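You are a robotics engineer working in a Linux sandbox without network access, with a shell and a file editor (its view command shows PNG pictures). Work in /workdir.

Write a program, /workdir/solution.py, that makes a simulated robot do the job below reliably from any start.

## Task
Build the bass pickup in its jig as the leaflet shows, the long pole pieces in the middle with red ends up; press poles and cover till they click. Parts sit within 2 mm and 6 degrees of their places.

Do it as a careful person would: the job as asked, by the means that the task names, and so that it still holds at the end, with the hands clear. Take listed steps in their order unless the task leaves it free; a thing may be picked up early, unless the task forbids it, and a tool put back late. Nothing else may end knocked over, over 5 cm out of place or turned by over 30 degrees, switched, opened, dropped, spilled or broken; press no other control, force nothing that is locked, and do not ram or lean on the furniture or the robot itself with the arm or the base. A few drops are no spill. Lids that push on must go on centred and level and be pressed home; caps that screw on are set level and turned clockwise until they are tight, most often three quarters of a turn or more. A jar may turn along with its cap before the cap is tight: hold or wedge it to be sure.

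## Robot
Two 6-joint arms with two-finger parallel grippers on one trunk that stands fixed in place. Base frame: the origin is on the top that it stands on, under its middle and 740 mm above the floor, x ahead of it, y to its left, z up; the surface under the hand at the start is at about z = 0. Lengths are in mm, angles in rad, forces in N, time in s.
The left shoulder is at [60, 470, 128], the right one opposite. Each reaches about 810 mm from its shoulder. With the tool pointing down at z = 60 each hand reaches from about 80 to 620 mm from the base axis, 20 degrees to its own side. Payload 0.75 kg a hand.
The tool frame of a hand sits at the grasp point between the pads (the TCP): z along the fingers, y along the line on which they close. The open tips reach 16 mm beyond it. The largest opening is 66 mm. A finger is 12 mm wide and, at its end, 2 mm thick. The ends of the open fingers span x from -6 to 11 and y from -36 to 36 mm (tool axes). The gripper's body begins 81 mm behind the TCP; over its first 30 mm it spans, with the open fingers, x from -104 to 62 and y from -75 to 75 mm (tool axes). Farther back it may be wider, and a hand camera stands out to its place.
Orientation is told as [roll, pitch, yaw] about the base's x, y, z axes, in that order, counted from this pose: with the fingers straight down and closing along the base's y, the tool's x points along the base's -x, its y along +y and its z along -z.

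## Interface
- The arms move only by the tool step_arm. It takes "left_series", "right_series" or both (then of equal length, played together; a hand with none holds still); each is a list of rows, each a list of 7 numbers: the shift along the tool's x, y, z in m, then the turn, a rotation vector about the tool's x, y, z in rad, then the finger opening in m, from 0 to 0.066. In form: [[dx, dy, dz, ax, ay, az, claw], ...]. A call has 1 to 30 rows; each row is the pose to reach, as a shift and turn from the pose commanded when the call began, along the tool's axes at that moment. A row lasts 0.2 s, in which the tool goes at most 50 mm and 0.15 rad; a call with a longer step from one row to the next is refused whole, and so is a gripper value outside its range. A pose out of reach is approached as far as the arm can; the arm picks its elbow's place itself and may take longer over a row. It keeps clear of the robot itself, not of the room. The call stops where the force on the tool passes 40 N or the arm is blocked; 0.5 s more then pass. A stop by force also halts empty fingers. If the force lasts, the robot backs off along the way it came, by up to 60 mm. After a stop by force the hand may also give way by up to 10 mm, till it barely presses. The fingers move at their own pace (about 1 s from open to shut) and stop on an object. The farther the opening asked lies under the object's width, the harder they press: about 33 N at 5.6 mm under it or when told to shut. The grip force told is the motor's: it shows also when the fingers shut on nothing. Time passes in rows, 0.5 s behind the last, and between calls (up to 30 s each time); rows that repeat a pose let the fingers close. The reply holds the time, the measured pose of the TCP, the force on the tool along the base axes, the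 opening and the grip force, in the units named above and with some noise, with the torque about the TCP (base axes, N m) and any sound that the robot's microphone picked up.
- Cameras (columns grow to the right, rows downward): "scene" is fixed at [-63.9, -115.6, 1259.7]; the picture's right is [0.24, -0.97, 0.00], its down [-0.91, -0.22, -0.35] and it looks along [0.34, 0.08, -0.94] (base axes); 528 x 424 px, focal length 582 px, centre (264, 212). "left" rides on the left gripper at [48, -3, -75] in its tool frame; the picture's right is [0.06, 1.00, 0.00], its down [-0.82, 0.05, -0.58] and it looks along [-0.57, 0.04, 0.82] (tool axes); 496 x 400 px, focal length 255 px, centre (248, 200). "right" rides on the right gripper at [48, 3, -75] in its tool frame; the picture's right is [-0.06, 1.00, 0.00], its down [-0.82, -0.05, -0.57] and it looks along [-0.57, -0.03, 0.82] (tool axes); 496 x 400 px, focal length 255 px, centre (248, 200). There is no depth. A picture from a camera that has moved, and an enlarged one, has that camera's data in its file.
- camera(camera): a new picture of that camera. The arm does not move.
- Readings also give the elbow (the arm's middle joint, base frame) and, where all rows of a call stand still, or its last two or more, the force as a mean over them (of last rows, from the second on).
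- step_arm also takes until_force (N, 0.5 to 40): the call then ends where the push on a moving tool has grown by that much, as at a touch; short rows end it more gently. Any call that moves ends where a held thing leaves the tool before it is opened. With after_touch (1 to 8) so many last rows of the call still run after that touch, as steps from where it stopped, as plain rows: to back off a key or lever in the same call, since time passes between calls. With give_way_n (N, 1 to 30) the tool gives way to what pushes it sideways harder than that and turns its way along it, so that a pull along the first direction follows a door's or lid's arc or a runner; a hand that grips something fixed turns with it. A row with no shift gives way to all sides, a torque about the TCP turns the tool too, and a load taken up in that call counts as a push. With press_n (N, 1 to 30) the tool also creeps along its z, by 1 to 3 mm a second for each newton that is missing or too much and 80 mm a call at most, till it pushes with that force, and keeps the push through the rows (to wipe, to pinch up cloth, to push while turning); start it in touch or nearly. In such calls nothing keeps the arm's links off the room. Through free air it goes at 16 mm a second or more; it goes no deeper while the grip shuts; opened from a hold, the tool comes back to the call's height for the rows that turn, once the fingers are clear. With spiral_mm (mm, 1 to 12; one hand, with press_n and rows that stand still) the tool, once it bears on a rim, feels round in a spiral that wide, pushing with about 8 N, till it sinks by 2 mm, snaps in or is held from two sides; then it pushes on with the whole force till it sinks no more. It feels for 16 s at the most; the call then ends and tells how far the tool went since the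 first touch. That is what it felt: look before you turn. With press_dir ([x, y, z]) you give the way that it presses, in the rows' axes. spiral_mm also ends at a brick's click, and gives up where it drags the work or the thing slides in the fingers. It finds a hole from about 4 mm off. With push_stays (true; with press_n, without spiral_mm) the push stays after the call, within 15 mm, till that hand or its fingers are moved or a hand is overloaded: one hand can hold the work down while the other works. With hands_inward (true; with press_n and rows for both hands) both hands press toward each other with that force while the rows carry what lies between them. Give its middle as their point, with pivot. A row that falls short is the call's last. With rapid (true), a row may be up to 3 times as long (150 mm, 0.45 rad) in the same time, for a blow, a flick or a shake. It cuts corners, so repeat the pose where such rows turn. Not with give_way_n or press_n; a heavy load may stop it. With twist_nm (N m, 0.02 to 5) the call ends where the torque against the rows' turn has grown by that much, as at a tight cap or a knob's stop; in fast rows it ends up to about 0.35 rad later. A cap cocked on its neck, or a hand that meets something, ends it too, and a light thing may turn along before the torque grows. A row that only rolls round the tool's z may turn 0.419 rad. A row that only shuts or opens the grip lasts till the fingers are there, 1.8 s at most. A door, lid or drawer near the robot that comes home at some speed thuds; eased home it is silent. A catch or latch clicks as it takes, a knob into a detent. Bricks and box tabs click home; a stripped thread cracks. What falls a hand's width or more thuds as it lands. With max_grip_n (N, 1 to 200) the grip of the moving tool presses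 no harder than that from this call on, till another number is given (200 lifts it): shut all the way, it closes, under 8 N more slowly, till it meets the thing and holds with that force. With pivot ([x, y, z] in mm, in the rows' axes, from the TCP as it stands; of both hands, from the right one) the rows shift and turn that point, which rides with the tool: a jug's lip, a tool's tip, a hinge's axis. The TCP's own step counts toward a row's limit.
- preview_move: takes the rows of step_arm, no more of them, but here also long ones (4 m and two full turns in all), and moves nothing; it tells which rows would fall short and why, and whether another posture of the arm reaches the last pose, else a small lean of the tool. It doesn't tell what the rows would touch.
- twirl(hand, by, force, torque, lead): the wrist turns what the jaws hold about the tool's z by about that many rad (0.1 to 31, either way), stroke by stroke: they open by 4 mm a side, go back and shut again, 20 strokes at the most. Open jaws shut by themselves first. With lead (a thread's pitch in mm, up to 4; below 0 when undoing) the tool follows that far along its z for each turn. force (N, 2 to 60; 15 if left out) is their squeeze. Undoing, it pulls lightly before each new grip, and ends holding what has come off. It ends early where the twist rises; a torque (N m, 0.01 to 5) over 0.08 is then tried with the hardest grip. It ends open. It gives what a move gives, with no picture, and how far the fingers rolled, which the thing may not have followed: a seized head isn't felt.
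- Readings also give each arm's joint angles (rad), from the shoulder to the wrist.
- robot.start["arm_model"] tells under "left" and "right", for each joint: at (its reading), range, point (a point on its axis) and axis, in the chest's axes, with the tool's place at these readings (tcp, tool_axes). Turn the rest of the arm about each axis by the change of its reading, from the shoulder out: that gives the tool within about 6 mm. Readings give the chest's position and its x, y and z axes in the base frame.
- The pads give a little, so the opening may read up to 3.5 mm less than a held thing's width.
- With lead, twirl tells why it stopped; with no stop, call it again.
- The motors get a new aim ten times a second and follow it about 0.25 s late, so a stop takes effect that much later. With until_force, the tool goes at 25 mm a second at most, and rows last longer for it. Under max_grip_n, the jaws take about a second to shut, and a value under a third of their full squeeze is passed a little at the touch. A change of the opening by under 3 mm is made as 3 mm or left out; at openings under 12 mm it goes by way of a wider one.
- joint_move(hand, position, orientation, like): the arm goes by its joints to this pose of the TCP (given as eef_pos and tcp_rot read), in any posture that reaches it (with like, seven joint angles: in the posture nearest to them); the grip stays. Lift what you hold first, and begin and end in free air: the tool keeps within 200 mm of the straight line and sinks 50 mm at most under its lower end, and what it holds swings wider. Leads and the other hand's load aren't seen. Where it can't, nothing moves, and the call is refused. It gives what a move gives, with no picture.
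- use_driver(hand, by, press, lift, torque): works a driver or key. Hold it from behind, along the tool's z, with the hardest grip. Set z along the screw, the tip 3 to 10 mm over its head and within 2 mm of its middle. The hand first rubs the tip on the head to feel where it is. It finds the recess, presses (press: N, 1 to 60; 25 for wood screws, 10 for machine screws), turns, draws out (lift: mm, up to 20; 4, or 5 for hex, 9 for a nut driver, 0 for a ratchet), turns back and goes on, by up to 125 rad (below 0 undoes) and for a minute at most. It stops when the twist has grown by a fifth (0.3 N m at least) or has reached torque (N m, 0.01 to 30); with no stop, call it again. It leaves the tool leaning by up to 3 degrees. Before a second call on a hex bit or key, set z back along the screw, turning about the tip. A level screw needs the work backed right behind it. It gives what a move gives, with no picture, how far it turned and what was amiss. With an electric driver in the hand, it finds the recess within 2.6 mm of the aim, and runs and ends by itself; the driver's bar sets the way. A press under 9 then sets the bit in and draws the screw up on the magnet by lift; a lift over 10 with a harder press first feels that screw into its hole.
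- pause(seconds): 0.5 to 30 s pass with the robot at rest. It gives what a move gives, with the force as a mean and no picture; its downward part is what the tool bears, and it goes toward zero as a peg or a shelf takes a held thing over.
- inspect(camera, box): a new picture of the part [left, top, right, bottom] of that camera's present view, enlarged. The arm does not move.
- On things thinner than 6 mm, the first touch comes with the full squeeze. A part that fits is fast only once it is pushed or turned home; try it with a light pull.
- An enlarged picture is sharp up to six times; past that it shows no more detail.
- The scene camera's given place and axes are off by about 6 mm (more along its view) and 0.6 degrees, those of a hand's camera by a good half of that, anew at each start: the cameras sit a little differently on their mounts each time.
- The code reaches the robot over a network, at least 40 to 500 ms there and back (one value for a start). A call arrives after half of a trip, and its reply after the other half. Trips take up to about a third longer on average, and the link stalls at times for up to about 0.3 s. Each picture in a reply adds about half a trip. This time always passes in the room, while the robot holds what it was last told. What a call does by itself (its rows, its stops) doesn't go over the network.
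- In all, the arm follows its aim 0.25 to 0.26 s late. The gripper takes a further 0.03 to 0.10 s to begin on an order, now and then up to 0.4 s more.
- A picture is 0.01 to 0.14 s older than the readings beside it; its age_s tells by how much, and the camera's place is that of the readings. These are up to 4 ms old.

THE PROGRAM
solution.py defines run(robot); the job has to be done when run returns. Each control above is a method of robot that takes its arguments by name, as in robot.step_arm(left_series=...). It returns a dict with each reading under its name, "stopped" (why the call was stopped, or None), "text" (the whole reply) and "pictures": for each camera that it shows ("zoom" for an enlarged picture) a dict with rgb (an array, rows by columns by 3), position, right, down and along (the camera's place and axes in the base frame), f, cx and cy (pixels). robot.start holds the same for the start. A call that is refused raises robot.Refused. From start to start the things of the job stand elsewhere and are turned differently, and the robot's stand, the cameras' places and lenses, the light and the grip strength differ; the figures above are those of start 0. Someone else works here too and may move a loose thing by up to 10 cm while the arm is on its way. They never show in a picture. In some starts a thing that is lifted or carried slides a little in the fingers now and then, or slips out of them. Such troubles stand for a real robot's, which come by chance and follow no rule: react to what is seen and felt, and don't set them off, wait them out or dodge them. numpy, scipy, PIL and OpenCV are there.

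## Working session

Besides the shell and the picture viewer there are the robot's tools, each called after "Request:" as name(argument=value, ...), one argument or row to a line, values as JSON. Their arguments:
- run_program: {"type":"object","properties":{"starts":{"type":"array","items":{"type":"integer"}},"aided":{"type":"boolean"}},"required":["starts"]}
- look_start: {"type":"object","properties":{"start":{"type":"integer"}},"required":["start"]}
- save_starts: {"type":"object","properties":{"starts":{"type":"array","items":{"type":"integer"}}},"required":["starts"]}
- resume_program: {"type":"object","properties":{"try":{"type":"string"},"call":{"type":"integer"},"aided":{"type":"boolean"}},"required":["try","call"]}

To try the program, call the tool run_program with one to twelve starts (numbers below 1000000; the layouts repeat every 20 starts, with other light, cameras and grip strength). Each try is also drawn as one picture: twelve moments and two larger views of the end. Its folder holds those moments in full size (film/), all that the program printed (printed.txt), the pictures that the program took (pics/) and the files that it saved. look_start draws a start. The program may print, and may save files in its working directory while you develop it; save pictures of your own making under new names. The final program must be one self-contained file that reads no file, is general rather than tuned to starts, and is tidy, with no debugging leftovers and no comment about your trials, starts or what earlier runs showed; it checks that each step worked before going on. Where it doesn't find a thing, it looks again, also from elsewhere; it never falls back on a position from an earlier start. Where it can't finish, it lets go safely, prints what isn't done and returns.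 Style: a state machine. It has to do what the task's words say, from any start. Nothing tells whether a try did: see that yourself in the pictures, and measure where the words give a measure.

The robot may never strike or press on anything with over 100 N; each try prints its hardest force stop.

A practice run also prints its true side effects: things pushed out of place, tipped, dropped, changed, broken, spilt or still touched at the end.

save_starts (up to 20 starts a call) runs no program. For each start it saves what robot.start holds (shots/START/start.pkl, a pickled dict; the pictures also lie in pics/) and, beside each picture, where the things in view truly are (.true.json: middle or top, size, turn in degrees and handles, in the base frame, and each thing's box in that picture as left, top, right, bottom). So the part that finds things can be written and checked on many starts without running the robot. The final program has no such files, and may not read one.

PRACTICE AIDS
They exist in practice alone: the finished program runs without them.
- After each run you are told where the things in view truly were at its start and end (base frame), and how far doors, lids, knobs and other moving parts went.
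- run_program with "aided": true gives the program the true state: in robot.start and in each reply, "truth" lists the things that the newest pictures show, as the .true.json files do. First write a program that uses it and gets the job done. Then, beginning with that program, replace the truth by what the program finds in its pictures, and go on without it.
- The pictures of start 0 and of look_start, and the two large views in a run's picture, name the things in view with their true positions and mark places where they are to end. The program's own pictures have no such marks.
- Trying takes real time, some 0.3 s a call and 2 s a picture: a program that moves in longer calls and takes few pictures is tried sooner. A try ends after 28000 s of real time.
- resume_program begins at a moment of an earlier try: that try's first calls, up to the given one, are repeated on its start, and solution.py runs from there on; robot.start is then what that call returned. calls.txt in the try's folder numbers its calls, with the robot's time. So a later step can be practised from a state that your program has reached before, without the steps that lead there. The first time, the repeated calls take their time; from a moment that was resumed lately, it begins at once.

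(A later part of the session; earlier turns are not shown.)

```bash
cd /workdir && cat src/c_parts.py
```

```text
def finger_edges(gap):
    outer, corner, near, far, root = FINGER
    edges = []
    for s in (1, -1):
        side = lambda point: (point + [0, gap / 2, 0]) * [1, s, 1]
        edges += [line(side(outer), side(corner + 0.08 * (outer - corner)), UP, 0.7),
                  line(side(near + 0.08 * (far - near)), side(far + 0.08 * (near - far)),
                       [0, -s, 0], 0.7),
                  line(side(far + 0.08 * (root - far)), side(root), [0, -s, 0], 1.0)]
    return np.vstack(edges)


def finger_bodies(gap):
    """Points whose hull covers each finger as its own camera sees it."""
    outer, corner, near, far, root = FINGER
    points = np.vstack([FINGER, corner + 3 * (outer - corner), far + 3.2 * (root - far),
                        [[14, 60, -24], [-20, 60, -45], [14, 38, -6]]])
    return [(points + [0, gap / 2, 0]) * [1, s, 1] for s in (1, -1)]


def camera_shift(view, gap):
    """How far the hand camera sits from its given place; the view is in tool axes."""
    edge = finger_edges(gap)
    light = np.log(view.soft @ LIGHT + 10).astype(np.float32)
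    steps = np.meshgrid(np.arange(-12, 12.1, 0.6), np.arange(-12, 12.1, 0.6), np.arange(-14, 14.1, 1.4))
    shifts = np.stack(steps, -1).reshape(-1, 1, 3) @ view.pose.R.T
    outer, inner = (view.sample(light, view.project(edge[::4, :3] + s * edge[::4, 6:] + shifts))
                    for s in (0.7, -0.7))
    shift = shifts[np.argmax(np.clip(outer - inner, -0.3, 0.3).mean(1)), 0]
    pose, tally = fit([view], lambda eye: [(edge, LIGHT)], Pose(p=shift),
                      [1e-4] * 3 + [5] * 3, 1.0, TIP)
    return -pose.p, share(tally)


def paint_plate(u, v):
    brass = (box(u, v, 28, 48) & ~box(u, v, 25, 45)) | (box(u, v, 12, 58) & ~box(u, v, 25, 45))
    return 1.0 * (brass | spots(u, v, HOLES, 4.6)) - 0.8 * ~box(u, v, 44, 74)


def plate_edges(eye, empty=HOLES):
    top, foot = rectangle(24.92, 44.9, PLATE_Z), rectangle(24.92, 44.9, FLOOR_Z)
    near = facing(top, eye) > 0
    sides = np.vstack([top[~near], foot[near]])
    rims = [np.zeros((0, 9))]
    for x, y in empty:
        rim, floor = circle([x, y, PLATE_Z], HOLE_R), circle([x, y, FLOOR_Z], HOLE_R)
        if eye[2] - PLATE_Z > 0.62 * np.hypot(eye[0] - x, eye[1] - y):
            rims += [rim[facing(rim, eye) > 0.45], floor[facing(floor, eye) < -0.6]]
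    return [(sides, YELLOW), (np.vstack(rims), -YELLOW)]


def grid_edges(phase, around, half=130.0):
    """The mat's lines near a point of the plate's frame."""
    edges = []
    for axis in (0, 1):
        first = np.ceil((around[axis] - half - phase[axis]) / GRID) * GRID + phase[axis]
        for at in np.arange(first, around[axis] + half, GRID):
            ends = np.full((2, 3), MAT_Z)
            ends[:, axis], ends[:, 1 - axis] = at, around[1 - axis] + np.array([-half, half])
            edge = line(*ends, np.eye(3)[axis], 4.0)
            edges.append(edge[np.abs(wrap(edge[:, 1 - axis] - phase[1 - axis], GRID)) > 2])
    return np.vstack(edges)


def on_mat(view, edge, pose):
    """The samples of an edge that show in blue surroundings."""
    pixels = view.project(pose(edge[:, :3]))
    blue = cv2.erode((blueness(view.soft) > 0.12).astype(np.uint8), np.ones((7, 7), np.uint8))
    return edge[view.sees(pixels) & (view.sample(blue, pixels, cv2.INTER_NEAREST) > 0)]


def grid_phase(view, board, around, half=70.0):
    """Where the mat's lines lie in the board's axes as this view tells, and how clearly."""
    steps = np.arange(-half, half, 0.5)
    points = np.stack(np.broadcast_arrays(around[0] + steps[None], around[1] + steps[:, None], MAT_Z), -1)
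    pixels = view.project(board(points))
    colours = view.sample(view.soft, pixels)
    blue = ((blueness(colours) > 0.12) & view.sees(pixels)).astype(np.uint8)
    blue = cv2.erode(blue, np.ones((13, 13), np.uint8))
    light = np.log(colours @ LIGHT + 10).astype(np.float32)
    ridges = np.clip(light - cv2.blur(light, (11, 11)), 0, 0.1) * blue
    phase, clear = [], []
    for axis in (0, 1):
        folded = ridges.sum(axis).reshape(-1, int(2 * GRID)).sum(0)
        folded = folded / (blue.sum(axis).reshape(-1, int(2 * GRID)).sum(0) + 50)
        folded = sum(np.roll(folded, k) for k in range(-2, 3))
        phase.append((around[axis] - half + 0.5 * np.argmax(folded)) % GRID)
        clear.append(folded.max() / (np.median(folded) + 1e-3))
    return np.array(phase), min(clear)


def find_plate(view, around, half=(200, 260)):
    """The empty baseplate's pose near a place, or None."""
    res = 0.7
    image, seen, places = view.from_above([around[0], around[1], PLATE_Z - 2], half, res)
    if seen.sum() < 5000:
        return None
    for score, row, column, yaw in match(tint(image, YELLOW), seen, paint_plate, (50, 80), res, 2):
        if score > 0.4:
            pose = level(wrap(yaw, np.pi), places[row, column] * [1, 1, 0])
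            pose, tally = fit([view], plate_edges, pose, [0.07] * 3 + [8, 8, 15], 4.0, [0, 0, PLATE_Z])
            if share(tally[1]) > 0.55 and tally[1, 0] > 60:
                return pose
    return None


def pole_edges(eye, kind, lowest=0.0):
    """A pole standing on its frame's origin, in sight from that height up."""
    length, toward = POLE_LENGTH[kind], heading(eye)
    slope = (eye[2] - length) / max(np.hypot(*eye[:2]), 1e-3)
    collar = (length - CAP, -RED) if kind == "long" else (length - CHAMFER, "any")
    edges = [(circle([0, 0, length], FLAT_R, 20, toward, 2.4), "any"),
             (circle([0, 0, length], FLAT_R, 16, toward + np.pi, 1.7 if slope < 1.2 else 3.4), "any"),
             (circle([0, 0, collar[0]], POLE_R - 0.05, 24, toward, 2.4), collar[1])]
    grazing = np.arccos(min(POLE_R / max(np.hypot(*eye[:2]), 1e-3), 1.0))
    outs = [turn((toward + s * grazing) * UP)[:, 0] for s in (1, -1)]
    edges.append((np.vstack([line(POLE_R * out + (lowest + 2) * UP, POLE_R * out + (length - 4) * UP,
                                  out, 0.7) for out in outs]), "any"))
    if lowest == 0:
        edges.append((circle([0, 0, CHAMFER], POLE_R, 24, toward, 2.4), "any"))
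    return edges


def pole_body(kind):
    return np.vstack([circle(z * UP, POLE_R, 12)[:, :3] for z in (0, POLE_LENGTH[kind])])


def held_pole(view, tool, kind, guess):
    """Where a pole sits in the fingers (tool axes), or None.  It can only slide and rock."""
    model = lambda eye: pole_edges(eye, kind)
    top, start = POLE_LENGTH[kind] * UP, tool @ guess
    rock, ray = guess.R.T @ [0, 1, 0], unit(start.inverse()(view.pose.p) - top)
    tries = [start @ Pose(turn(a * rock), top - turn(a * rock) @ top + b * np.cross(rock, ray) + c * ray)
             for a in np.arange(-0.2, 0.21, 0.025) for b in np.arange(-5, 5.1, 0.35) for c in (-4, 0, 4)]
    pose = likeliest(view, model(start.inverse()(view.pose.p)), tries)[0]
    pose, tally = fit([view], model, pose, [0.03, 0.03, 1e-4, 2, 2, 2], 0.6, top)
    if SHOW or share(tally) < 0.8: print('  held tally', tally.tolist())
    return tool.inverse() @ pose if share(tally) > 0.65 and tally[-1, 0] >= 8 else None


def is_red(view, point):
    return tint(view.sample(view.soft, view.project(point)), RED) > 0.55


def standing_pole(view, kind, foot, doubt, lowest=10.0, loose=(0.003, 0.3)):
    """An upright pole of that kind with its foot near a place, or None."""
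    model = lambda eye: pole_edges(eye, kind, lowest)
    top, steps = POLE_LENGTH[kind] * UP, np.arange(-doubt, doubt + 0.1, 0.35)
    tries = [Pose(p=foot + [x, y, 0]) for x in steps for y in steps]
    pose = likeliest(view, model(view.pose.p - foot), tries)[0]
    pose, tally = fit([view], model, pose, [loose[0], loose[0], 1e-4, 2, 2, loose[1]], 0.6, top)
    if SHOW or share(tally[:3]) < 0.8: print('  standing tally', tally.tolist())
    clear = share(tally[:3]) > 0.7 and tally[:3, 0].sum() >= 30
    return pose if clear and is_red(view, pose(top)) == (kind == "long") else None


def small_things(view, z):
    """Pole-sized patches that differ in hue from their surroundings: (pixel, redness, area) each."""
    scale = view.scale(view.on_plane(view.size * [0.5, 0.25], z))
    disc = cv2.getStructuringElement(cv2.MORPH_ELLIPSE, (2 * int(8.5 * scale) + 1,) * 2)
    yellow, red = (tint(view.soft, colour).astype(np.float32) for colour in (YELLOW, RED))
    masks = [cv2.morphologyEx(red, cv2.MORPH_TOPHAT, disc) > 0.5,
             cv2.morphologyEx(yellow, cv2.MORPH_BLACKHAT, disc) > 0.25,
             cv2.morphologyEx(yellow, cv2.MORPH_TOPHAT, disc) > 0.25]
    things = []
    for mask in masks:
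        mask = (mask & (view.hidden == 0)).astype(np.uint8)
        mask = cv2.morphologyEx(mask, cv2.MORPH_OPEN, np.ones((int(3 * scale) + 1,) * 2, np.uint8))
        count, labels, stats, middles = cv2.connectedComponentsWithStats(mask)
        for k in range(1, count):
            size = stats[k, 2:] / view.scale(view.on_plane(middles[k], z)) ** np.array([1, 1, 2])
            fresh = all(np.linalg.norm(middles[k] - other[0]) > 7 * scale for other in things)
            if fresh and 22 < size[2] < 420 and size[:2].max() < 40 and view.rays(middles[k])[2] < -0.5:
                things.append((middles[k], np.percentile(red[labels == k], 85), size[2]))
    return things
```

```bash
cd /workdir && cat src/d_hand.py
```

```text
class Chain:
    """An arm's kinematics, from the model that the robot gives."""

    def __init__(self, start, side):
        model = start["arm_model"][side]
        chest = Pose(orthonormal(np.array(start["chest axes"]).T), start["chest position"])
        self.used = [i for i, axis in enumerate(model["axis"]) if np.linalg.norm(axis) > 0.5]
        self.home = np.array(model["at"])[self.used]
        self.range = np.array(model["range"])[self.used]
        self.points = chest(np.array(model["point"])[self.used])
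        self.axes = unit(np.array(model["axis"])[self.used]) @ chest.R.T
        self.tool = chest @ Pose(orthonormal(np.array(model["tool_axes"]).T), model["tcp"])

    def forward(self, q):
        pose, axes, points = Pose(), [], []
        turns = Rotation.from_rotvec(self.axes * (q - self.home)[:, None]).as_matrix()
        for axis, point, R in zip(self.axes, self.points, turns):
            axes.append(pose.R @ axis)
            points.append(pose(point))
            pose = pose @ Pose(R, point - R @ point)
        pose = pose @ self.tool
        return pose, np.vstack([np.cross(axes, pose.p - np.array(points)).T, np.transpose(axes)])

    def inverse(self, goal, q):
        """Joint angles for a pose, sought from q on, and whether they meet it."""
        q, weights = np.array(q, float), np.array([1, 1, 1, 200, 200, 200.0])
        for _ in range(60):
            pose, J = self.forward(q)
            miss = np.r_[goal.p - pose.p, turn_of(goal.R @ pose.R.T)] * weights
            if np.linalg.norm(miss) < 1e-3:
                return q, True
            J = J * weights[:, None]
            step = np.linalg.solve(J.T @ J + 4 * np.eye(6), J.T @ miss)
            q += step * min(1, 0.35 / np.abs(step).max())
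        return q, False


class Way:
    """A slanted line on which a point of the tool comes down to its place at a goal pose."""

    def __init__(self, goal, point, slant, leeway):
        self.goal, self.point, self.slant, self.leeway = goal, point, slant, leeway

    def at(self, height):
        return self.goal(self.point) + height * self.slant


class Hand:
    """An arm with its camera.  pose is where the tool truly is, as far as is known."""

    def __init__(self, robot, side):
        self.robot, self.side = robot, side
        self.chain = Chain(robot.start, side)
        self.shoulder = self.chain.points[0]
        self.lens = robot.start["pictures"][side]
        self.given_mount = self.chain.tool.inverse() @ given_pose(self.lens)
        self.mount = self.given_mount
        self.offsets = np.zeros(6)
        self.known = []
        self.opening = OPEN
        self.clicks = 0
        self.take(robot.start)
        self.command = Pose(DOWN_POSE, self.reading.p)

    # Readings

    def take(self, reply):
        self.reply = reply
        self.gap = reply[self.side + "_finger_gap"]
        self.force = np.array(reply[self.side + "_ft_force"])
        self.clicks += bool(re.search(r"heard:.*(snap|click)", reply.get("text", "")))
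        self.q = np.array(reply[self.side + "_joint angles"])[self.chain.used]
        axes = Rotation.from_euler("xyz", reply[self.side + "_tcp_rot"]).as_matrix()
        self.read(Pose(axes @ DOWN_POSE, reply[self.side + "_eef_pos"]))

    def read(self, reading):
        self.reading = reading
        self.q = self.chain.inverse(reading, self.q)[0]
        self.pose = self.chain.forward(self.q + self.offsets)[0]

    def correct(self, pose):
        """Takes this as the tool's true pose, putting the difference down to the joints."""
        self.offsets = self.chain.inverse(pose, self.q + self.offsets)[0] - self.q
        self.read(self.reading)

    def remember(self):
        """Keeps the present offsets for later visits to this posture."""
        self.known = [(q, offsets) for q, offsets in self.known if np.linalg.norm(q - self.q) > 0.15]
        self.known.append((self.q.copy(), self.offsets.copy()))

    def recall(self, q):
        if self.known:
            weights = [1 / (np.sum((q - at - offsets) ** 2) + 1e-3) ** 2 for at, offsets in self.known]
            self.offsets = np.average([offsets for _, offsets in self.known], 0, weights)
            self.read(self.reading)

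    # Reach

    def outward(self, point):
        return unit((point - self.shoulder) * [1, 1, 0])

    def swing(self, pose):
        """The tool's yaw, counted on from straight out of the shoulder."""
        out = heading(self.outward(pose.p))
        return out + wrap(heading(np.cross(pose.R[:, 1], UP)) - out)

    def solve(self, goal):
        """The true joint angles at a goal, or None where it is out of reach."""
        round_by = heading(self.outward(goal.p)) - heading(self.outward(self.chain.tool.p))
        seed = np.array([self.chain.home[0], 0.4, 1.2, 0.0, 1.2, self.chain.home[5]])
        seed[0] += round_by * np.sign(self.chain.axes[0, 2])
        seed[5] += (self.swing(goal) - round_by) * np.sign(self.chain.axes[5, 2])
        q, met = self.chain.inverse(goal, seed)
        inside = np.all(np.abs(q - self.offsets - self.chain.range.mean(1))
                        < np.ptp(self.chain.range, axis=1) / 2 - 0.08)
        return q if met and inside else None

    def reaches(self, goal, above=55.0):
        spare = 8 * self.outward(goal.p)
        return all(self.solve(goal.shifted(spare + z * UP)) is not None for z in (0, above))

    # Moves

    def play(self, path, **options):
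        """Commands a list of poses, one a row.  Tells whether it ran to its end."""
        back = self.command.inverse()
        rows = [[float(x) for x in (*back(pose.p) / 1000, *turn_of(back.R @ pose.R).round(7),
                                    self.opening / 1000)] for pose in path]
        self.take(self.robot.step_arm(**{self.side + "_series": rows}, **options))
        self.command = self.reading if self.reply["stopped"] else path[-1]
        return not self.reply["stopped"]

    def travel(self, end, step=30.0, rest=0, **options):
        start = self.command
        yaw = (self.swing(end) - self.swing(start)) * UP
        tilt, shift = turn_of(end.R @ (turn(yaw) @ start.R).T), end.p - start.p
        angle = np.linalg.norm(yaw) + np.linalg.norm(tilt)
        count = int(np.ceil(max(np.linalg.norm(shift) / step, angle / 0.14, 1)))
        path = [Pose(turn(s * tilt) @ turn(s * yaw) @ start.R, start.p + s * shift)
                for s in np.arange(1, count + 1) / count] + [end] * rest
        return all(self.play(path[k:k + 30], **options) for k in range(0, len(path), 30))

    def shift(self, by, **options):
        return self.travel(self.command.shifted(by), **options)

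    def go(self, goal, **options):
        """Moves to within a centimetre or so of a true pose."""
        q = self.solve(goal)
        if q is None:
            aim = Pose(self.reading.R @ self.pose.R.T @ goal.R, goal.p + self.reading.p - self.pose.p)
        else:
            self.recall(q)
            aim = self.chain.forward(q - self.offsets)[0]
        return self.travel(aim.shifted(SAG * UP), **options)

    def grip(self, opening, **options):
        self.opening = opening
        self.play([self.command] * 2, **options)

    def way_down(self, goal, point):
        """The way for a point of the tool down to its place at the goal.

        The joints have play, so the way is slanted to keep each of them turning one way.
        """
        q, out = self.solve(goal), self.outward(goal(point))
        J = self.chain.forward(self.q if q is None else q)[1]
        down, inward = (np.linalg.solve(J, np.r_[-way, 0, 0, 0])[1:3] for way in (UP, out))
        most, least = -down / inward
        slant = UP + np.clip((most + least) / 2, 0, 0.2) * out + 0.12 * np.cross(UP, out)
        return Way(goal, point, slant, float(np.clip((most - least) / 2, 0.15, 0.4)))

    def hover(self, way, height):
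        """Comes to about that height on a way down, turned as at its goal."""
        self.go(way.goal.shifted((height + 28) * way.slant))
        self.shift(way.at(height + 8) - self.pose(way.point), step=12)
        step = way.at(height) - self.pose.p - way.goal.R @ way.point
        self.travel(Pose(way.goal.R @ self.pose.R.T @ self.command.R, self.command.p + step))

    def miss(self, way):
        """How far the point is beside its way, and how high on it."""
        height = (self.pose(way.point) - way.at(0))[2]
        return self.pose(way.point) - way.at(height), height

    def sink(self, way, drop, **options):
        """One move down the way, steering back toward it as far as the play allows."""
        aside, out = 0.85 * self.miss(way)[0], self.outward(way.at(0))
        radial = np.clip(aside @ out, -way.leeway * drop - 0.2, way.leeway * drop + 0.2)
        return self.shift(-drop * way.slant - aside + (aside @ out - radial) * out, **options)

    def lower(self, way, height, step=2.5):
        """Goes down a way to that height in short steps.  Tells whether it got there."""
        stalled = 0
        while stalled < 4:
            above = self.miss(way)[1]
            if above < height + 0.5:
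                return True
            drop = min(step, above - height + 0.5)
            if not self.sink(way, drop):
                break
            stalled = stalled + 1 if above - self.miss(way)[1] < 0.25 * drop else 0
            if SHOW: print('  e', self.miss(way)[0][:2], round(self.miss(way)[1], 1))
        return False

    def lift(self, height, straight=0.0):
        """Raises the tool, the first stretch dead straight."""
        start = self.pose.p.copy()
        q = self.chain.inverse(self.command, self.q)[0]
        q[1] -= SHOULDER_PLAY
        self.play([self.chain.forward(q)[0]])
        for _ in range(int(straight)):
            moved = self.pose.p - start
            if moved[2] > straight:
                break
            self.shift(3 * UP - 0.7 * moved * [1, 1, 0])
        self.shift((start + height * UP - self.pose.p) * [0.7, 0.7, 1], step=15)

    # Pictures

    def look(self, point=None, zoom=1.0):
        """A picture, enlarged round a point if one is given."""
        if point is None:
            picture = self.robot.camera(camera=self.side)["pictures"][self.side]
        else:
            camera = View(self.lens, self.pose @ self.mount)
            size = np.round(camera.size / zoom)
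            corner = np.round(np.clip(camera.project(point) - size / 2, 0, camera.size - size))
            frame = [int(x) for x in (*corner, *(corner + size))]
            picture = self.robot.inspect(camera=self.side, box=frame)["pictures"]["zoom"]
        self.read(given_pose(picture) @ self.given_mount.inverse())
        view = View(picture, self.pose @ self.mount)
        for finger in finger_bodies(self.gap):
            view.hide(self.pose(finger))
        return view

    def face(self, point, distance, yaw=None, lean=-0.15):
        """Goes where the camera has the point in its free view, leaning as little as it can."""
        yaw = heading(self.outward(point)) if yaw is None else yaw
        for lean in np.arange(lean, 0.9, 0.07):
            axes = tool_axes(yaw, lean)
            goal = Pose(axes, point - axes @ (self.mount.p + distance * FREE_VIEW))
            if self.reaches(goal, 10):
                self.opening = OPEN
                return self.go(goal, rest=2)
        return False

    def find_own_camera(self):
        """Sets the camera's place on the hand from how it sees the open fingertips."""
        view = self.look(self.pose(TIP), 2)
        view.pose, view.hidden = self.given_mount, 0 * view.hidden
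        shift, met = camera_shift(view, self.gap)
        if met > 0.7:
            self.mount = self.given_mount.shifted(shift)
        return met > 0.7
```

```bash
cd /workdir && cat src/e_job.py dbg.py dbgrun.py lib.py show.py build.sh ed.py
```

```text
class Trouble(Exception):
    """A step can't be done."""


def lean_of(held):
    """The lean of the tool at which a held thing stands upright."""
    return float(np.arctan2(-held.R[0, 2], -held.R[2, 2]))


class Job:
    """The assembly as a state machine: each state is a method that gives the next one."""

    def __init__(self, robot):
        self.robot = robot
        self.left, self.right = Hand(robot, "left"), Hand(robot, "right")
        self.board = None
        self.seated = {}
        self.tries = {}
        self.held = self.found = self.hole = None

    # Shared steps

    def attempt(self, what, limit):
        self.tries[what] = self.tries.get(what, 0) + 1
        if self.tries[what] > limit:
            raise Trouble(f"too many tries: {what}")

    def park(self, hand):
        side = np.sign(hand.shoulder[1])
        hand.go(Pose(tool_axes(-side * 0.3), [290, side * 330, 240]))

    def rise(self, hand, z):
        if hand.pose.p[2] < z - 15:
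            hand.go(hand.pose.shifted((z - hand.pose.p[2] + 8) * UP))

    def landmarks(self, eye):
        """The edges of what stands in the jig so far."""
        return plate_edges(eye, [hole for hole in HOLES if hole not in self.seated])

    def lock(self, hand, point=None, zoom=1.0, reach=3.0):
        """Looks, and corrects the hand's pose by the jig and the mat.  Gives the view or None."""
        view = hand.look(point, zoom)
        for hole, kind in self.seated.items():
            view.hide(self.board(pole_body(kind) + [*hole, FLOOR_Z]))
        around = self.board.inverse()(view.on_plane(view.size * [0.5, 0.3], MAT_Z))
        grid = on_mat(view, grid_edges(GRID_PHASE, around), self.board)
        model = lambda eye: self.landmarks(eye) + [(grid, "grid")]
        pose, tally = fit([view], model, self.board, [0.03] * 3 + [4] * 3, reach, around)
        good = share(tally) > 0.55 and tally[:, 0].sum() > 60
        old = hand.pose
        if good:
            hand.correct(self.board @ pose.inverse() @ hand.pose)
            hand.remember()
            view.pose = hand.pose @ hand.mount
        if SHOW or not good or np.linalg.norm(hand.pose.p - old.p) > 5: print(' fix', good, hand.pose.p - old.p, tally.tolist())
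        return view if good else None

    def settle_in(self, hand, around):
        """Ties a hand and its camera to the board; the first hand sets the board's frame."""
        side = np.sign(hand.shoulder[1])
        for aside in ([-30, 120, 0], [40, 170, 0], [-80, 200, 0]):
            hand.face(around + np.multiply(aside, [1, side, 1]), 220, lean=0.0)
            if hand.find_own_camera():
                break
        for aside in ([0, 0, 0], [-70, 70, 0], [-70, -70, 0], [50, -90, 0], [50, 90, 0]):
            hand.face(around + aside, 290)
            pose = find_plate(hand.look(), around)
            if pose is not None:
                self.board = self.board or level(pose.yaw, pose(PLATE_Z * UP) * [1, 1, 0])
                hand.correct(self.board @ pose.inverse() @ hand.pose)
                if self.lock(hand):
                    break
        else:
            raise Trouble("the baseplate isn't in sight")
        for spot, distance in (([0, 0], 170), ([-60, 70], 200), ([50, 110], 200)):
            hand.face(self.board([spot[0], side * spot[1], MAT_Z]), distance)
            self.lock(hand, reach=6.0)

    def true_up_board(self):
        """Moves the board's frame to where each arm's offsets vary least with its posture."""
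        hands = (self.left, self.right)
        seen = [[(q, offsets, self.board.inverse() @ hand.chain.forward(q + offsets)[0])
                 for q, offsets in hand.known] for hand in hands]
        frame = lambda x: level(self.board.yaw + x[2] / 300, self.board.p + [x[0], x[1], 0])

        def offsets_with(board):
            return [np.array([hand.chain.inverse(board @ pose, q + offsets)[0] - q
                              for q, offsets, pose in fixes]) for hand, fixes in zip(hands, seen)]

        def unevenness(x):
            return np.concatenate([np.r_[(offsets - offsets.mean(0)).ravel() / 0.003, offsets.mean(0) / 0.02]
                                   for offsets in offsets_with(frame(x))])

        x = least_squares(unevenness, np.ones(3), diff_step=0.3, max_nfev=6, loss="soft_l1").x
        self.board = frame(x)
        for hand, fixes, offsets in zip(hands, seen, offsets_with(self.board)):
            hand.known = [(fix[0], new) for fix, new in zip(fixes, offsets)]
            hand.recall(hand.q + hand.offsets)
        print('board', self.board.p, np.degrees(self.board.yaw), x, [np.degrees(o.std(0)) for o in offsets_with(self.board)])

    # States

    def locate(self):
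        self.park(self.left)
        self.settle_in(self.right, np.array([340.0, -50.0, PLATE_Z]))
        self.park(self.right)
        self.settle_in(self.left, self.board(PLATE_Z * UP))
        self.true_up_board()
        self.yaw = self.board.yaw - np.pi / 2
        far = [self.board([*hole, 52]) for hole in HOLES]
        for self.lean in np.arange(0.3, 0.9, 0.02):
            if all(self.left.reaches(Pose(tool_axes(self.yaw, self.lean - 0.1), p)) for p in far):
                return self.choose_hole
        raise Trouble("the baseplate is out of reach")

    def choose_hole(self):
        waiting = sorted((hole for hole in HOLES if hole not in self.seated),
                         key=lambda hole: (abs(hole[1]), hole[1], -hole[0]))
        if not waiting:
            return self.find_coil
        self.hole = waiting[0]
        self.kind = "long" if abs(self.hole[1]) < 19 else "short"
        return self.find_pole

    def find_pole(self):
        self.attempt(("pole", self.hole), 6)
        hand, length = self.left, POLE_LENGTH[self.kind]
        self.rise(hand, 110)
        for spot in ([30, 180], [0, 215], [80, 150]):
            hand.face(self.board([*spot, MAT_Z]), 240, self.yaw + 0.4)
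            view = self.lock(hand, reach=5.0) or hand.look()
            things = []
            for pixel, red, area in small_things(view, 30):
                top = view.on_plane(pixel, MAT_Z + length - 1)
                in_jig = np.all(np.abs(self.board.inverse()(top)[:2]) < [44, 74])
                if not in_jig and (red > 0.8) == (self.kind == "long"):
                    things.append((np.linalg.norm(top - self.board([*spot, 0])) + abs(area - 80), top))
            for _, top in sorted(things, key=lambda thing: thing[0])[:8]:
                self.found = standing_pole(hand.look(top, 6), self.kind, top - (length - 1) * UP, 3.5)
                if self.found is not None:
                    return self.take_pole
        raise Trouble(f"no {self.kind} pole is in sight")

    def take_pole(self):
        hand, axes = self.left, tool_axes(self.yaw, self.lean)
        way_to = lambda pole: hand.way_down(Pose(axes, pole.p + POLE_GRIP * UP - axes @ TIP), TIP)
        hand.opening = 26.0
        hand.hover(way_to(self.found), 30)
        self.lock(hand)
        foot = self.found.p
        pole = standing_pole(hand.look(foot + 20 * UP, 4), self.kind, foot, 4.5)
        if pole is None:
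            return self.find_pole
        if np.linalg.norm(hand.miss(way_to(pole))[0]) > 4:
            hand.hover(way_to(pole), 30)
        if not hand.lower(way_to(pole), 0.3, 3.5):
            hand.lift(50)
            return self.find_pole
        print(' grasp', hand.miss(way_to(pole)), pole.p - self.found.p, note())
        hand.grip(0.0)
        self.held = hand.pose.inverse() @ pole
        self.held.p[1] = 0
        hand.lift(58, straight=11)
        return self.carry_pole if self.sight_held_pole() else self.let_go

    def sight_held_pole(self):
        hand = self.left
        if not 6 < hand.gap < 10.5:
            return False
        view = hand.look((hand.pose @ self.held)(POLE_LENGTH[self.kind] / 2 * UP), 4)
        held = held_pole(view, hand.pose, self.kind, self.held)
        if held is not None:
            if np.linalg.norm(held.p - self.held.p) > 0.7: print('  slid', held.p - self.held.p, np.degrees(lean_of(held) - lean_of(self.held)))
            self.held = held
        return held is not None

    def way_to_hole(self):
        axes = tool_axes(self.yaw, lean_of(self.held))
        return self.left.way_down(Pose(axes, self.board([*self.hole, PLATE_Z]) - axes @ self.held.p), self.held.p)

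    def carry_pole(self):
        self.attempt(("insert", self.hole), 12)
        hand = self.left
        hand.hover(self.way_to_hole(), 27)
        locked = self.lock(hand) or self.lock(hand, reach=7.0)
        if not self.sight_held_pole():
            return self.let_go
        near = np.linalg.norm(hand.miss(self.way_to_hole())[0]) < 3
        print(' hover', hand.miss(self.way_to_hole()), note())
        return self.insert_pole if locked and near else self.carry_pole

    def insert_pole(self):
        hand, mouth = self.left, self.board([*self.hole, PLATE_Z])
        hand.lower(self.way_to_hole(), 15)
        self.lock(hand, mouth, 2, 1.5)
        if not self.sight_held_pole():
            return self.let_go
        way, clicks = self.way_to_hole(), hand.clicks
        hand.lower(way, 4.0)
        aside, above = hand.miss(way)
        print(' aim', self.hole, aside[:2], round(above, 1), end=' ')
        if np.linalg.norm(aside) < 1.2:
            hand.sink(way, above + 4.5, step=2.5)
            eased = hand.command
            for k in range(16):
                depth = -hand.miss(way)[1]
                print('%.1f/%.0f' % (depth, hand.force[2]), end=' ')
                if hand.clicks > clicks or depth > 7 or (k > 1 and depth < 1.5):
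                    break
                hand.shift(-2.0 * (UP + 0.33 * hand.outward(mouth)))
            print('CLICK' if hand.clicks > clicks else 'none', (hand.pose(way.point) - mouth)[:2], note())
            if hand.clicks > clicks or depth > 3:
                self.clicked = hand.clicks > clicks
                hand.travel(Pose(eased.R, hand.command.p + 0.6 * (eased.p - hand.command.p)))
                hand.grip(20.0)
                hand.lift(42, straight=6)
                return self.check_pole
        hand.lift(30)
        return self.carry_pole if self.sight_held_pole() else self.let_go

    def check_pole(self):
        hand, foot = self.left, self.board([*self.hole, FLOOR_Z])
        self.seated[self.hole] = self.kind
        self.lock(hand)
        pole = standing_pole(hand.look(foot + 20 * UP, 5), self.kind, foot, 2.0, 12, (0.02, 2.0))
        print(' seated', None if pole is None else (pole(POLE_LENGTH[self.kind] * UP) - foot - POLE_LENGTH[self.kind] * UP), 't', hand.reply['time'])
        return self.choose_hole

    def let_go(self):
        raise Trouble("the pole is lost")

    def find_coil(self):
        return None
import pickle, builtins
LOG=[]; TRUTH=[None]
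np.set_printoptions(precision=2,suppress=True,linewidth=190)
_out=open('dbg.txt','w')
def print(*a,**k): builtins.print(*a,**k,file=_out); _out.flush()
_look=Hand.look
def _l(self,point=None,zoom=1.0):
    v=_look(self,point,zoom)
    ok,j=cv2.imencode('.png',v.rgb.astype(np.uint8))
    LOG.append(dict(tag=TAG[0],side=self.side,png=j,f=v.f,cx=v.centre[0]+.5,cy=v.centre[1]+.5,cam=(v.pose.R,v.pose.p),tool=(self.pose.R,self.pose.p),gap=self.gap,t=self.reply['time'],board=None if not JOB or JOB[0].board is None else (JOB[0].board.R,JOB[0].board.p)))
    return v
Hand.look=_l
TAG=['']; JOB=[]
def tag(t): TAG[0]=t
def note(): return '#%d t%d'%(len(LOG),LOG[-1]['t'])
def dump(): pickle.dump(LOG,open('log.pkl','wb'))
def run(robot):
    job=Job(robot); JOB.append(job); state=job.locate
    try:
        while state:
            tag(state.__name__); state=state()
    except Trouble as t: print('TROUBLE',t,TAG,note())
    except Exception:
        import traceback; print(traceback.format_exc()); builtins.print('CRASH')
    finally: dump()
    for h in (job.left,job.right): job.rise(h,150); job.park(h)
import glob,pickle
for _f in sorted(glob.glob('/workdir/src/[a-y]_*.py')): exec(compile(open(_f).read(),_f,'exec'))
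np.set_printoptions(precision=2,suppress=True,linewidth=170)
def load(path):
    L=pickle.load(open(path if path.endswith('.pkl') else path+'/log.pkl','rb'))
    for e in L:
        if 'png' in e: e['rgb']=cv2.imdecode(e['png'],1); e['board']=e['board'] and Pose(*e['board'])
        if 'rgb' in e: e['cam']=Pose(*e['cam']); e['tool']=Pose(*e['tool'])
    return L
def view_of(e,hide=True):
    v=View(e,e['cam'])
    if hide:
        for B in finger_bodies(e['gap']): v.hide(e['tool'](B))
    return v
import mont
def draw(v,edges,pose=None,img=None,col=(0,255,0)):
    img=np.clip(v.rgb,0,255).astype(np.uint8).copy() if img is None else img
    for e in edges:
        e=e[0] if isinstance(e,tuple) else e
        P=e[:,:3] if pose is None else pose(e[:,:3])
        for u in v.project(P):
            if 0<=u[0]<img.shape[1]-1 and 0<=u[1]<img.shape[0]-1: img[int(round(u[1])),int(round(u[0]))]=col
    return img
from lib import *
import sys
L=load(sys.argv[1]); tags=sys.argv[2].split(',') if len(sys.argv)>2 and sys.argv[2]!='all' else None
cols=int(sys.argv[3]) if len(sys.argv)>3 else 4; sc=float(sys.argv[4]) if len(sys.argv)>4 else 1
sl=eval('slice(%s)'%sys.argv[5]) if len(sys.argv)>5 else slice(None)
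ims=[]
for i,e in enumerate(L):
    if 'rgb' in e and (tags is None or e['tag'] in tags):
        im=e['rgb'][...,::-1].copy(); cv2.putText(im,'%d %s %s t%d'%(i,e['side'][0],e['tag'],e['t']),(3,16),0,.6,(0,255,0),1); ims.append(im)
print(len(ims)); mont.mont(ims[sl],'tmp/m.png',cols,sc)
#!/bin/bash
# build.sh [experiment files]: solution.py = src parts + given files
cd /workdir
python3 - "$@" <<'P'
import glob,sys
fs=sorted(glob.glob('src/[a-y]_*.py'))+sys.argv[1:]
open('solution.py','w').write('\n\n'.join(open(f).read().rstrip('\n')+'\n' for f in fs))
compile(open('solution.py').read(),'s','exec')
P
def rep(path,a,b,n=1):
    s=open('/workdir/'+path).read()
    assert s.count(a)>=1,('missing',path,a[:60])
    assert n!=1 or s.count(a)==1,('multiple',path,a[:60])
    open('/workdir/'+path,'w').write(s.replace(a,b))
def between(path,a,b,new):
    s=open('/workdir/'+path).read(); i=s.index(a); j=s.index(b,i+1) if b else len(s)
    open('/workdir/'+path,'w').write(s[:i]+new+s[j:])
```

```bash
cd /workdir && for s in 0 3 8; do echo == $s; cut -c1-200 runs/012_start$s/dbg.txt | grep -v "tally" | head -70; done
```

```text
== 0
 fix True [12.69 -4.92 -5.35] [[83, 132], [124, 124], [479, 591]]
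 fix True [11.16  7.13 -5.66] [[83, 132], [123, 123], [667, 756]]
board [347.86 -52.97   0.  ] 0.26978741346719404 [ 8.42  0.85 -6.46] [array([0.05, 0.08, 0.14, 0.05, 0.09, 0.06]), array([0.12, 0.05, 0.1 , 0.05, 0.07, 0.09])]
 grasp (array([ 0.43, -0.36,  0.  ]), np.float64(0.006781229252275978)) [ 0.01 -0.92 -0.17] #16 t37
 hover (array([1.34, 0.75, 0.  ]), np.float64(20.49892621552158)) #19 t62
 aim (12.5, -9.5) [-0.16  1.36] 3.2  hover (array([ 3.4 , -3.73,  0.  ]), np.float64(29.274293671328834)) #24 t77
 hover (array([ 2.31, -0.49,  0.  ]), np.float64(26.156403114183618)) #26 t81
 aim (12.5, -9.5) [-0.63  1.03] 4.5  hover (array([ 3.08, -2.3 ,  0.  ]), np.float64(32.724199268533965)) #31 t98
 hover (array([ 3.27, -1.31,  0.  ]), np.float64(31.17829614532785)) #33 t101
 hover (array([1.18, 1.79, 0.  ]), np.float64(20.128391578676485)) #35 t105
 aim (12.5, -9.5) [0.52 1.4 ] 4.3  hover (array([ 3.91, -2.03,  0.  ]), np.float64(27.008359635941133)) #40 t120
 hover (array([ 4.14, -3.1 ,  0.  ]), np.float64(31.137226436582353)) #42 t124
 hover (array([ 4.01, -0.65,  0.  ]), np.float64(28.196596359378255)) #44 t127
 hover (array([ 3.82, -0.98,  0.  ]), np.float64(26.091721032586875)) #46 t131
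 hover (array([ 2.8 , -0.81,  0.  ]), np.float64(27.599479042994034)) #48 t134
 aim (12.5, -9.5) [-0.7   0.02] 2.8 0.7/6 0.9/10 0.7/12 none [ 0.72 -2.18] #50 t138
 hover (array([ 0.83, -1.21,  0.  ]), np.float64(26.793033032782915)) #53 t155
 aim (12.5, -9.5) [0.54 0.59] 3.3 1.2/10 1.3/13 1.1/14 none [ 1.91 -1.08] #55 t161
TROUBLE too many tries: ('insert', (12.5, -9.5)) ['carry_pole'] #56 t170
== 3
 fix True [17.21 -4.88 -3.88] [[123, 132], [123, 123], [564, 606]]
 fix True [-4.51  9.79 -4.87] [[41, 132], [82, 123], [395, 451]]
 fix False [0. 0. 0.] [[36, 62], [0, 57], [277, 593]]
 fix True [10.81  9.2  -9.57] [[80, 132], [124, 124], [522, 645]]
board [352.01 -44.21   0.  ] 1.008367229130838 [1.54 1.37 1.18] [array([0.04, 0.05, 0.14, 0.11, 0.12, 0.06]), array([0.5 , 0.37, 0.1 , 0.09, 0.32, 0.48])]
 grasp (array([0.03, 0.23, 0.  ]), np.float64(-0.5437283765620471)) [-0.48 -0.39 -0.35] #16 t42
 hover (array([-1.61, -0.14,  0.  ]), np.float64(23.0530327144494)) #19 t75
 aim (12.5, -9.5) [ 0.24 -0.64] 3.4 4.0/6 5.0/11 CLICK [-0.03 -0.16] #21 t80
 seated [-0.03  0.37  0.1 ] t 99.3
 grasp (array([-0.39, -0.43,  0.  ]), np.float64(0.06362533920139057)) [-0.14 -0.37 -0.38] #27 t109
  slid [-1.24  0.07  1.73] -0.4342796230048824
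 hover (array([ 1.16, -0.43,  0.  ]), np.float64(23.267007186396853)) #30 t139
 aim (-12.5, -9.5) [ 0.11 -0.05] 3.9 1.2/11 1.5/12 5.5/12 CLICK [-0.06 -0.45] #32 t144
 seated [0.16 0.32 0.34] t 165.4
 grasp (array([-0.25,  0.46,  0.  ]), np.float64(-1.0692328323291882)) [ 0.18 -0.17 -0.38] #38 t175
  slid [-0.31  0.03  0.78] -0.4931505602259849
 hover (array([ 1.08, -1.24,  0.  ]), np.float64(26.146571001357565)) #41 t208
 aim (12.5, 9.5) [ 0.12 -0.48] 2.7 1.2/11 1.7/14 5.4/12 CLICK [-0.53 -0.18] #43 t214
 seated [0.02 0.41 0.42] t 234.2
 grasp (array([ 0.26, -0.73,  0.  ]), np.float64(-0.6164915079504176)) [ 0.17  0.06 -0.38] #49 t244
  slid [-0.17 -0.    0.69] -0.15570346373771857
 hover (array([ 0.62, -0.27,  0.  ]), np.float64(25.342065323374264)) #52 t277
 aim (-12.5, 9.5) [ 1.28 -0.78] 4.3  hover (array([ 2.49, -0.43,  0.  ]), np.float64(23.188185175958395)) #57 t295
 aim (-12.5, 9.5) [-0.73  0.29] 2.5 -1.7/6 -0.5/5 2.9/4 3.9/8 5.0/10 CLICK [ 0.12 -0.24] #59 t302
 seated [0.12 0.83 0.94] t 327.8
 grasp (array([0.2 , 0.16, 0.  ]), np.float64(-0.4368222364963863)) [-0.29 -0.53 -0.27] #66 t338
  slid [-0.12 -0.03  1.08] 0.6940670492551274
 hover (array([-0.19,  0.03,  0.  ]), np.float64(15.380297542807241)) #69 t368
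 aim (12.5, -28.5) [-0.2  -0.76] 3.2 1.6/8 3.8/8 4.3/10 4.5/12 4.5/13 5.7/13 CLICK [ 0.01 -1.62] #71 t368
 seated [-0.17  0.8   0.34] t 395.6
 grasp (array([ 0.02, -0.17,  0.  ]), np.float64(0.3441410974485315)) [-0.23 -0.29 -0.13] #78 t406
 hover (array([ 0.06, -0.1 ,  0.  ]), np.float64(21.80661835794202)) #81 t440
 aim (-12.5, -28.5) [ 0.02 -0.66] 4.0 -0.3/14 -0.2/13 -0.2/15 none [ 0.71 -3.53] #83 t446
  slid [ 0.65 -0.06 -1.09] 2.624714233196829
 hover (array([ 2.38, -1.14,  0.  ]), np.float64(20.261749186043474)) #86 t462
 aim (-12.5, -28.5) [0.48 0.92] 2.3 -1.0/3 -0.6/5 -0.4/7 none [ 2.18 -1.3 ] #88 t466
  slid [ 0.7   0.01 -0.65] 2.627333161832026
 hover (array([ 2.14, -3.54,  0.  ]), np.float64(28.188302589132547)) #91 t488
 hover (array([ 2.37, -1.57,  0.  ]), np.float64(28.80239537497809)) #93 t492
 aim (-12.5, -28.5) [ 0.7  -0.38] 3.8 -0.3/10 -0.2/12 0.2/14 none [ 0.4  -3.73] #95 t501
  slid [ 0.56  0.02 -1.11] 2.515416453911888
 hover (array([ 2.18, -2.74,  0.  ]), np.float64(23.43987444712517)) #98 t519
 hover (array([ 2.08, -1.28,  0.  ]), np.float64(23.99009712516333)) #100 t524
 aim (-12.5, -28.5) [0.26 0.29] 2.5 -0.5/6 -0.3/6 -0.1/10 none [ 0.63 -1.92] #102 t530
 hover (array([ 4.46, -3.41,  0.  ]), np.float64(31.771383736933934)) #105 t553
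 hover (array([ 1.14, -4.34,  0.  ]), np.float64(31.884382726100426)) #107 t557
 hover (array([ 2.83, -3.11,  0.  ]), np.float64(31.16401273544897)) #109 t562
 hover (array([ 1.36, -3.39,  0.  ]), np.float64(31.513790476774396)) #111 t566
 hover (array([ 4.29, -2.36,  0.  ]), np.float64(31.77960870201347)) #113 t570
 hover (array([ 2.  , -3.64,  0.  ]), np.float64(30.996555869932692)) #115 t575
TROUBLE too many tries: ('insert', (-12.5, -28.5)) ['carry_pole'] #115 t575
== 8
 fix True [-9.39 -3.55 -4.55] [[57, 70], [66, 66], [390, 443]]
 fix True [-2.67  6.76  2.95] [[76, 126], [123, 123], [380, 431]]
 fix False [0. 0. 0.] [[25, 50], [0, 37], [289, 607]]
 fix True [  8.57   9.28 -11.68] [[80, 132], [123, 123], [633, 730]]
 fix True [ 1.31 -6.15 -0.58] [[42, 42], [12, 13], [411, 443]]
board [ 296.23 -102.38    0.  ] -0.0866297769542719 [ 3.97  4.6  15.88] [array([0.08, 0.11, 0.23, 0.11, 0.14, 0.04]), array([0.09, 0.07, 0.17, 0.02, 0.16, 0.08])]
 grasp (array([-0.3 ,  0.16,  0.  ]), np.float64(0.11456078313790741)) [-0.54 -0.52 -0.35] #16 t42
  slid [-0.64 -0.09  0.65] 0.3063131506565661
 hover (array([-0.87, -0.55,  0.  ]), np.float64(21.545502962811284)) #19 t70
 aim (12.5, -9.5) [ 1.88 -0.23] 3.6  hover (array([ 2.67, -0.75,  0.  ]), np.float64(28.535526074080046)) #24 t88
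 aim (12.5, -9.5) [0.33 0.04] 4.0 3.1/5 3.4/10 3.6/12 3.6/11 3.6/12 4.7/12 CLICK [ 0.03 -1.79] #26 t94
 seated [-0.09  0.83  0.23] t 120.3
 grasp (array([ 0.27, -0.32,  0.  ]), np.float64(-0.8739426929820553)) [-0.39 -0.35 -0.58] #32 t131
  slid [-1.17 -0.06  1.27] -0.4531520738194837
 hover (array([1.13, 1.11, 0.  ]), np.float64(24.170233642103014)) #35 t156
 aim (-12.5, -9.5) [ 0.08 -0.07] 3.1 3.6/7 4.8/10 CLICK [-0.16 -0.5 ] #37 t162
 seated [0.06 0.85 0.61] t 180.4
 grasp (array([0.06, 0.08, 0.  ]), np.float64(-0.21889873731802112)) [ 0.09  0.07 -0.35] #43 t191
 hover (array([ 0.47, -0.17,  0.  ]), np.float64(22.085291292961713)) #46 t219
 aim (12.5, 9.5) [0.14 0.29] 4.4 3.6/6 3.8/10 3.8/11 4.1/12 4.1/12 4.2/14 4.1/13 5.0/13 CLICK [-0.14 -2.02] #48 t224
 seated [-0.16  0.76  0.17] t 248.5
 grasp (array([ 0.45, -0.44,  0.  ]), np.float64(0.05089035390928487)) [-0.17 -0.25 -0.43] #54 t259
 hover (array([ 0.73, -0.15,  0.  ]), np.float64(25.681344915699952)) #57 t288
 aim (-12.5, 9.5) [-0.3   0.74] 2.1 0.8/7 3.4/11 3.5/10 3.6/10 3.9/12 4.0/12 4.7/13 CLICK [ 0.32 -2.45] #59 t294
 seated [0.1  0.79 0.35] t 316.9
 grasp (array([-0.21,  0.49,  0.  ]), np.float64(0.7229874812489854)) [-0.55 -0.79 -0.25] #66 t328
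  slid [-0.72  0.22  1.3 ] -1.1195773616157605
 hover (array([ 1.37, -1.11,  0.  ]), np.float64(22.977541742482714)) #69 t354
 aim (12.5, -28.5) [-0.01  0.07] 3.9 0.5/6 2.5/5 3.4/10 3.6/11 3.7/10 4.7/13 CLICK [ 0.66 -1.44] #71 t359
 seated [-0.19  0.81  0.26] t 380.9
 grasp (array([ 0.24, -0.33,  0.  ]), np.float64(0.43913040891423805)) [-0.27 -0.55 -0.13] #79 t392
 hover (array([1.59, 0.5 , 0.  ]), np.float64(24.098535165584963)) #82 t421
 aim (-12.5, -28.5) [0.6  0.61] 2.5 -0.6/6 -0.6/10 -0.5/11 none [ 1.06 -2.85] #84 t426
 hover (array([3.82, 0.52, 0.  ]), np.float64(25.25941806159333)) #87 t442
 hover (array([ 1.35, -1.29,  0.  ]), np.float64(23.927902768147646)) #89 t446
 aim (-12.5, -28.5) [ 0.04 -0.14] 3.3 0.1/6 2.6/4 3.5/7 CLICK [ 0.07 -0.6 ] #91 t451
 seated [0.03 0.04 0.26] t 472.5
 grasp (array([-0.27,  0.03,  0.  ]), np.float64(0.29807896373225873)) [-0.11 -0.31 -0.13] #101 t484
 hover (array([-0.41, -0.64,  0.  ]), np.float64(24.419389969730304)) #104 t515
 aim (12.5, 28.5) [ 0.07 -0.36] 4.0 0.7/9 0.7/11 4.4/9 CLICK [-0.5  -0.53] #106 t521
 seated [-0.33 -0.2  -0.12] t 540.2
TROUBLE no short pole is in sight ['find_pole'] #135 t558
```

```bash
cd /workdir && python3 show.py runs/012_start3 all 4 0.8 78,90
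```

```text
115
```

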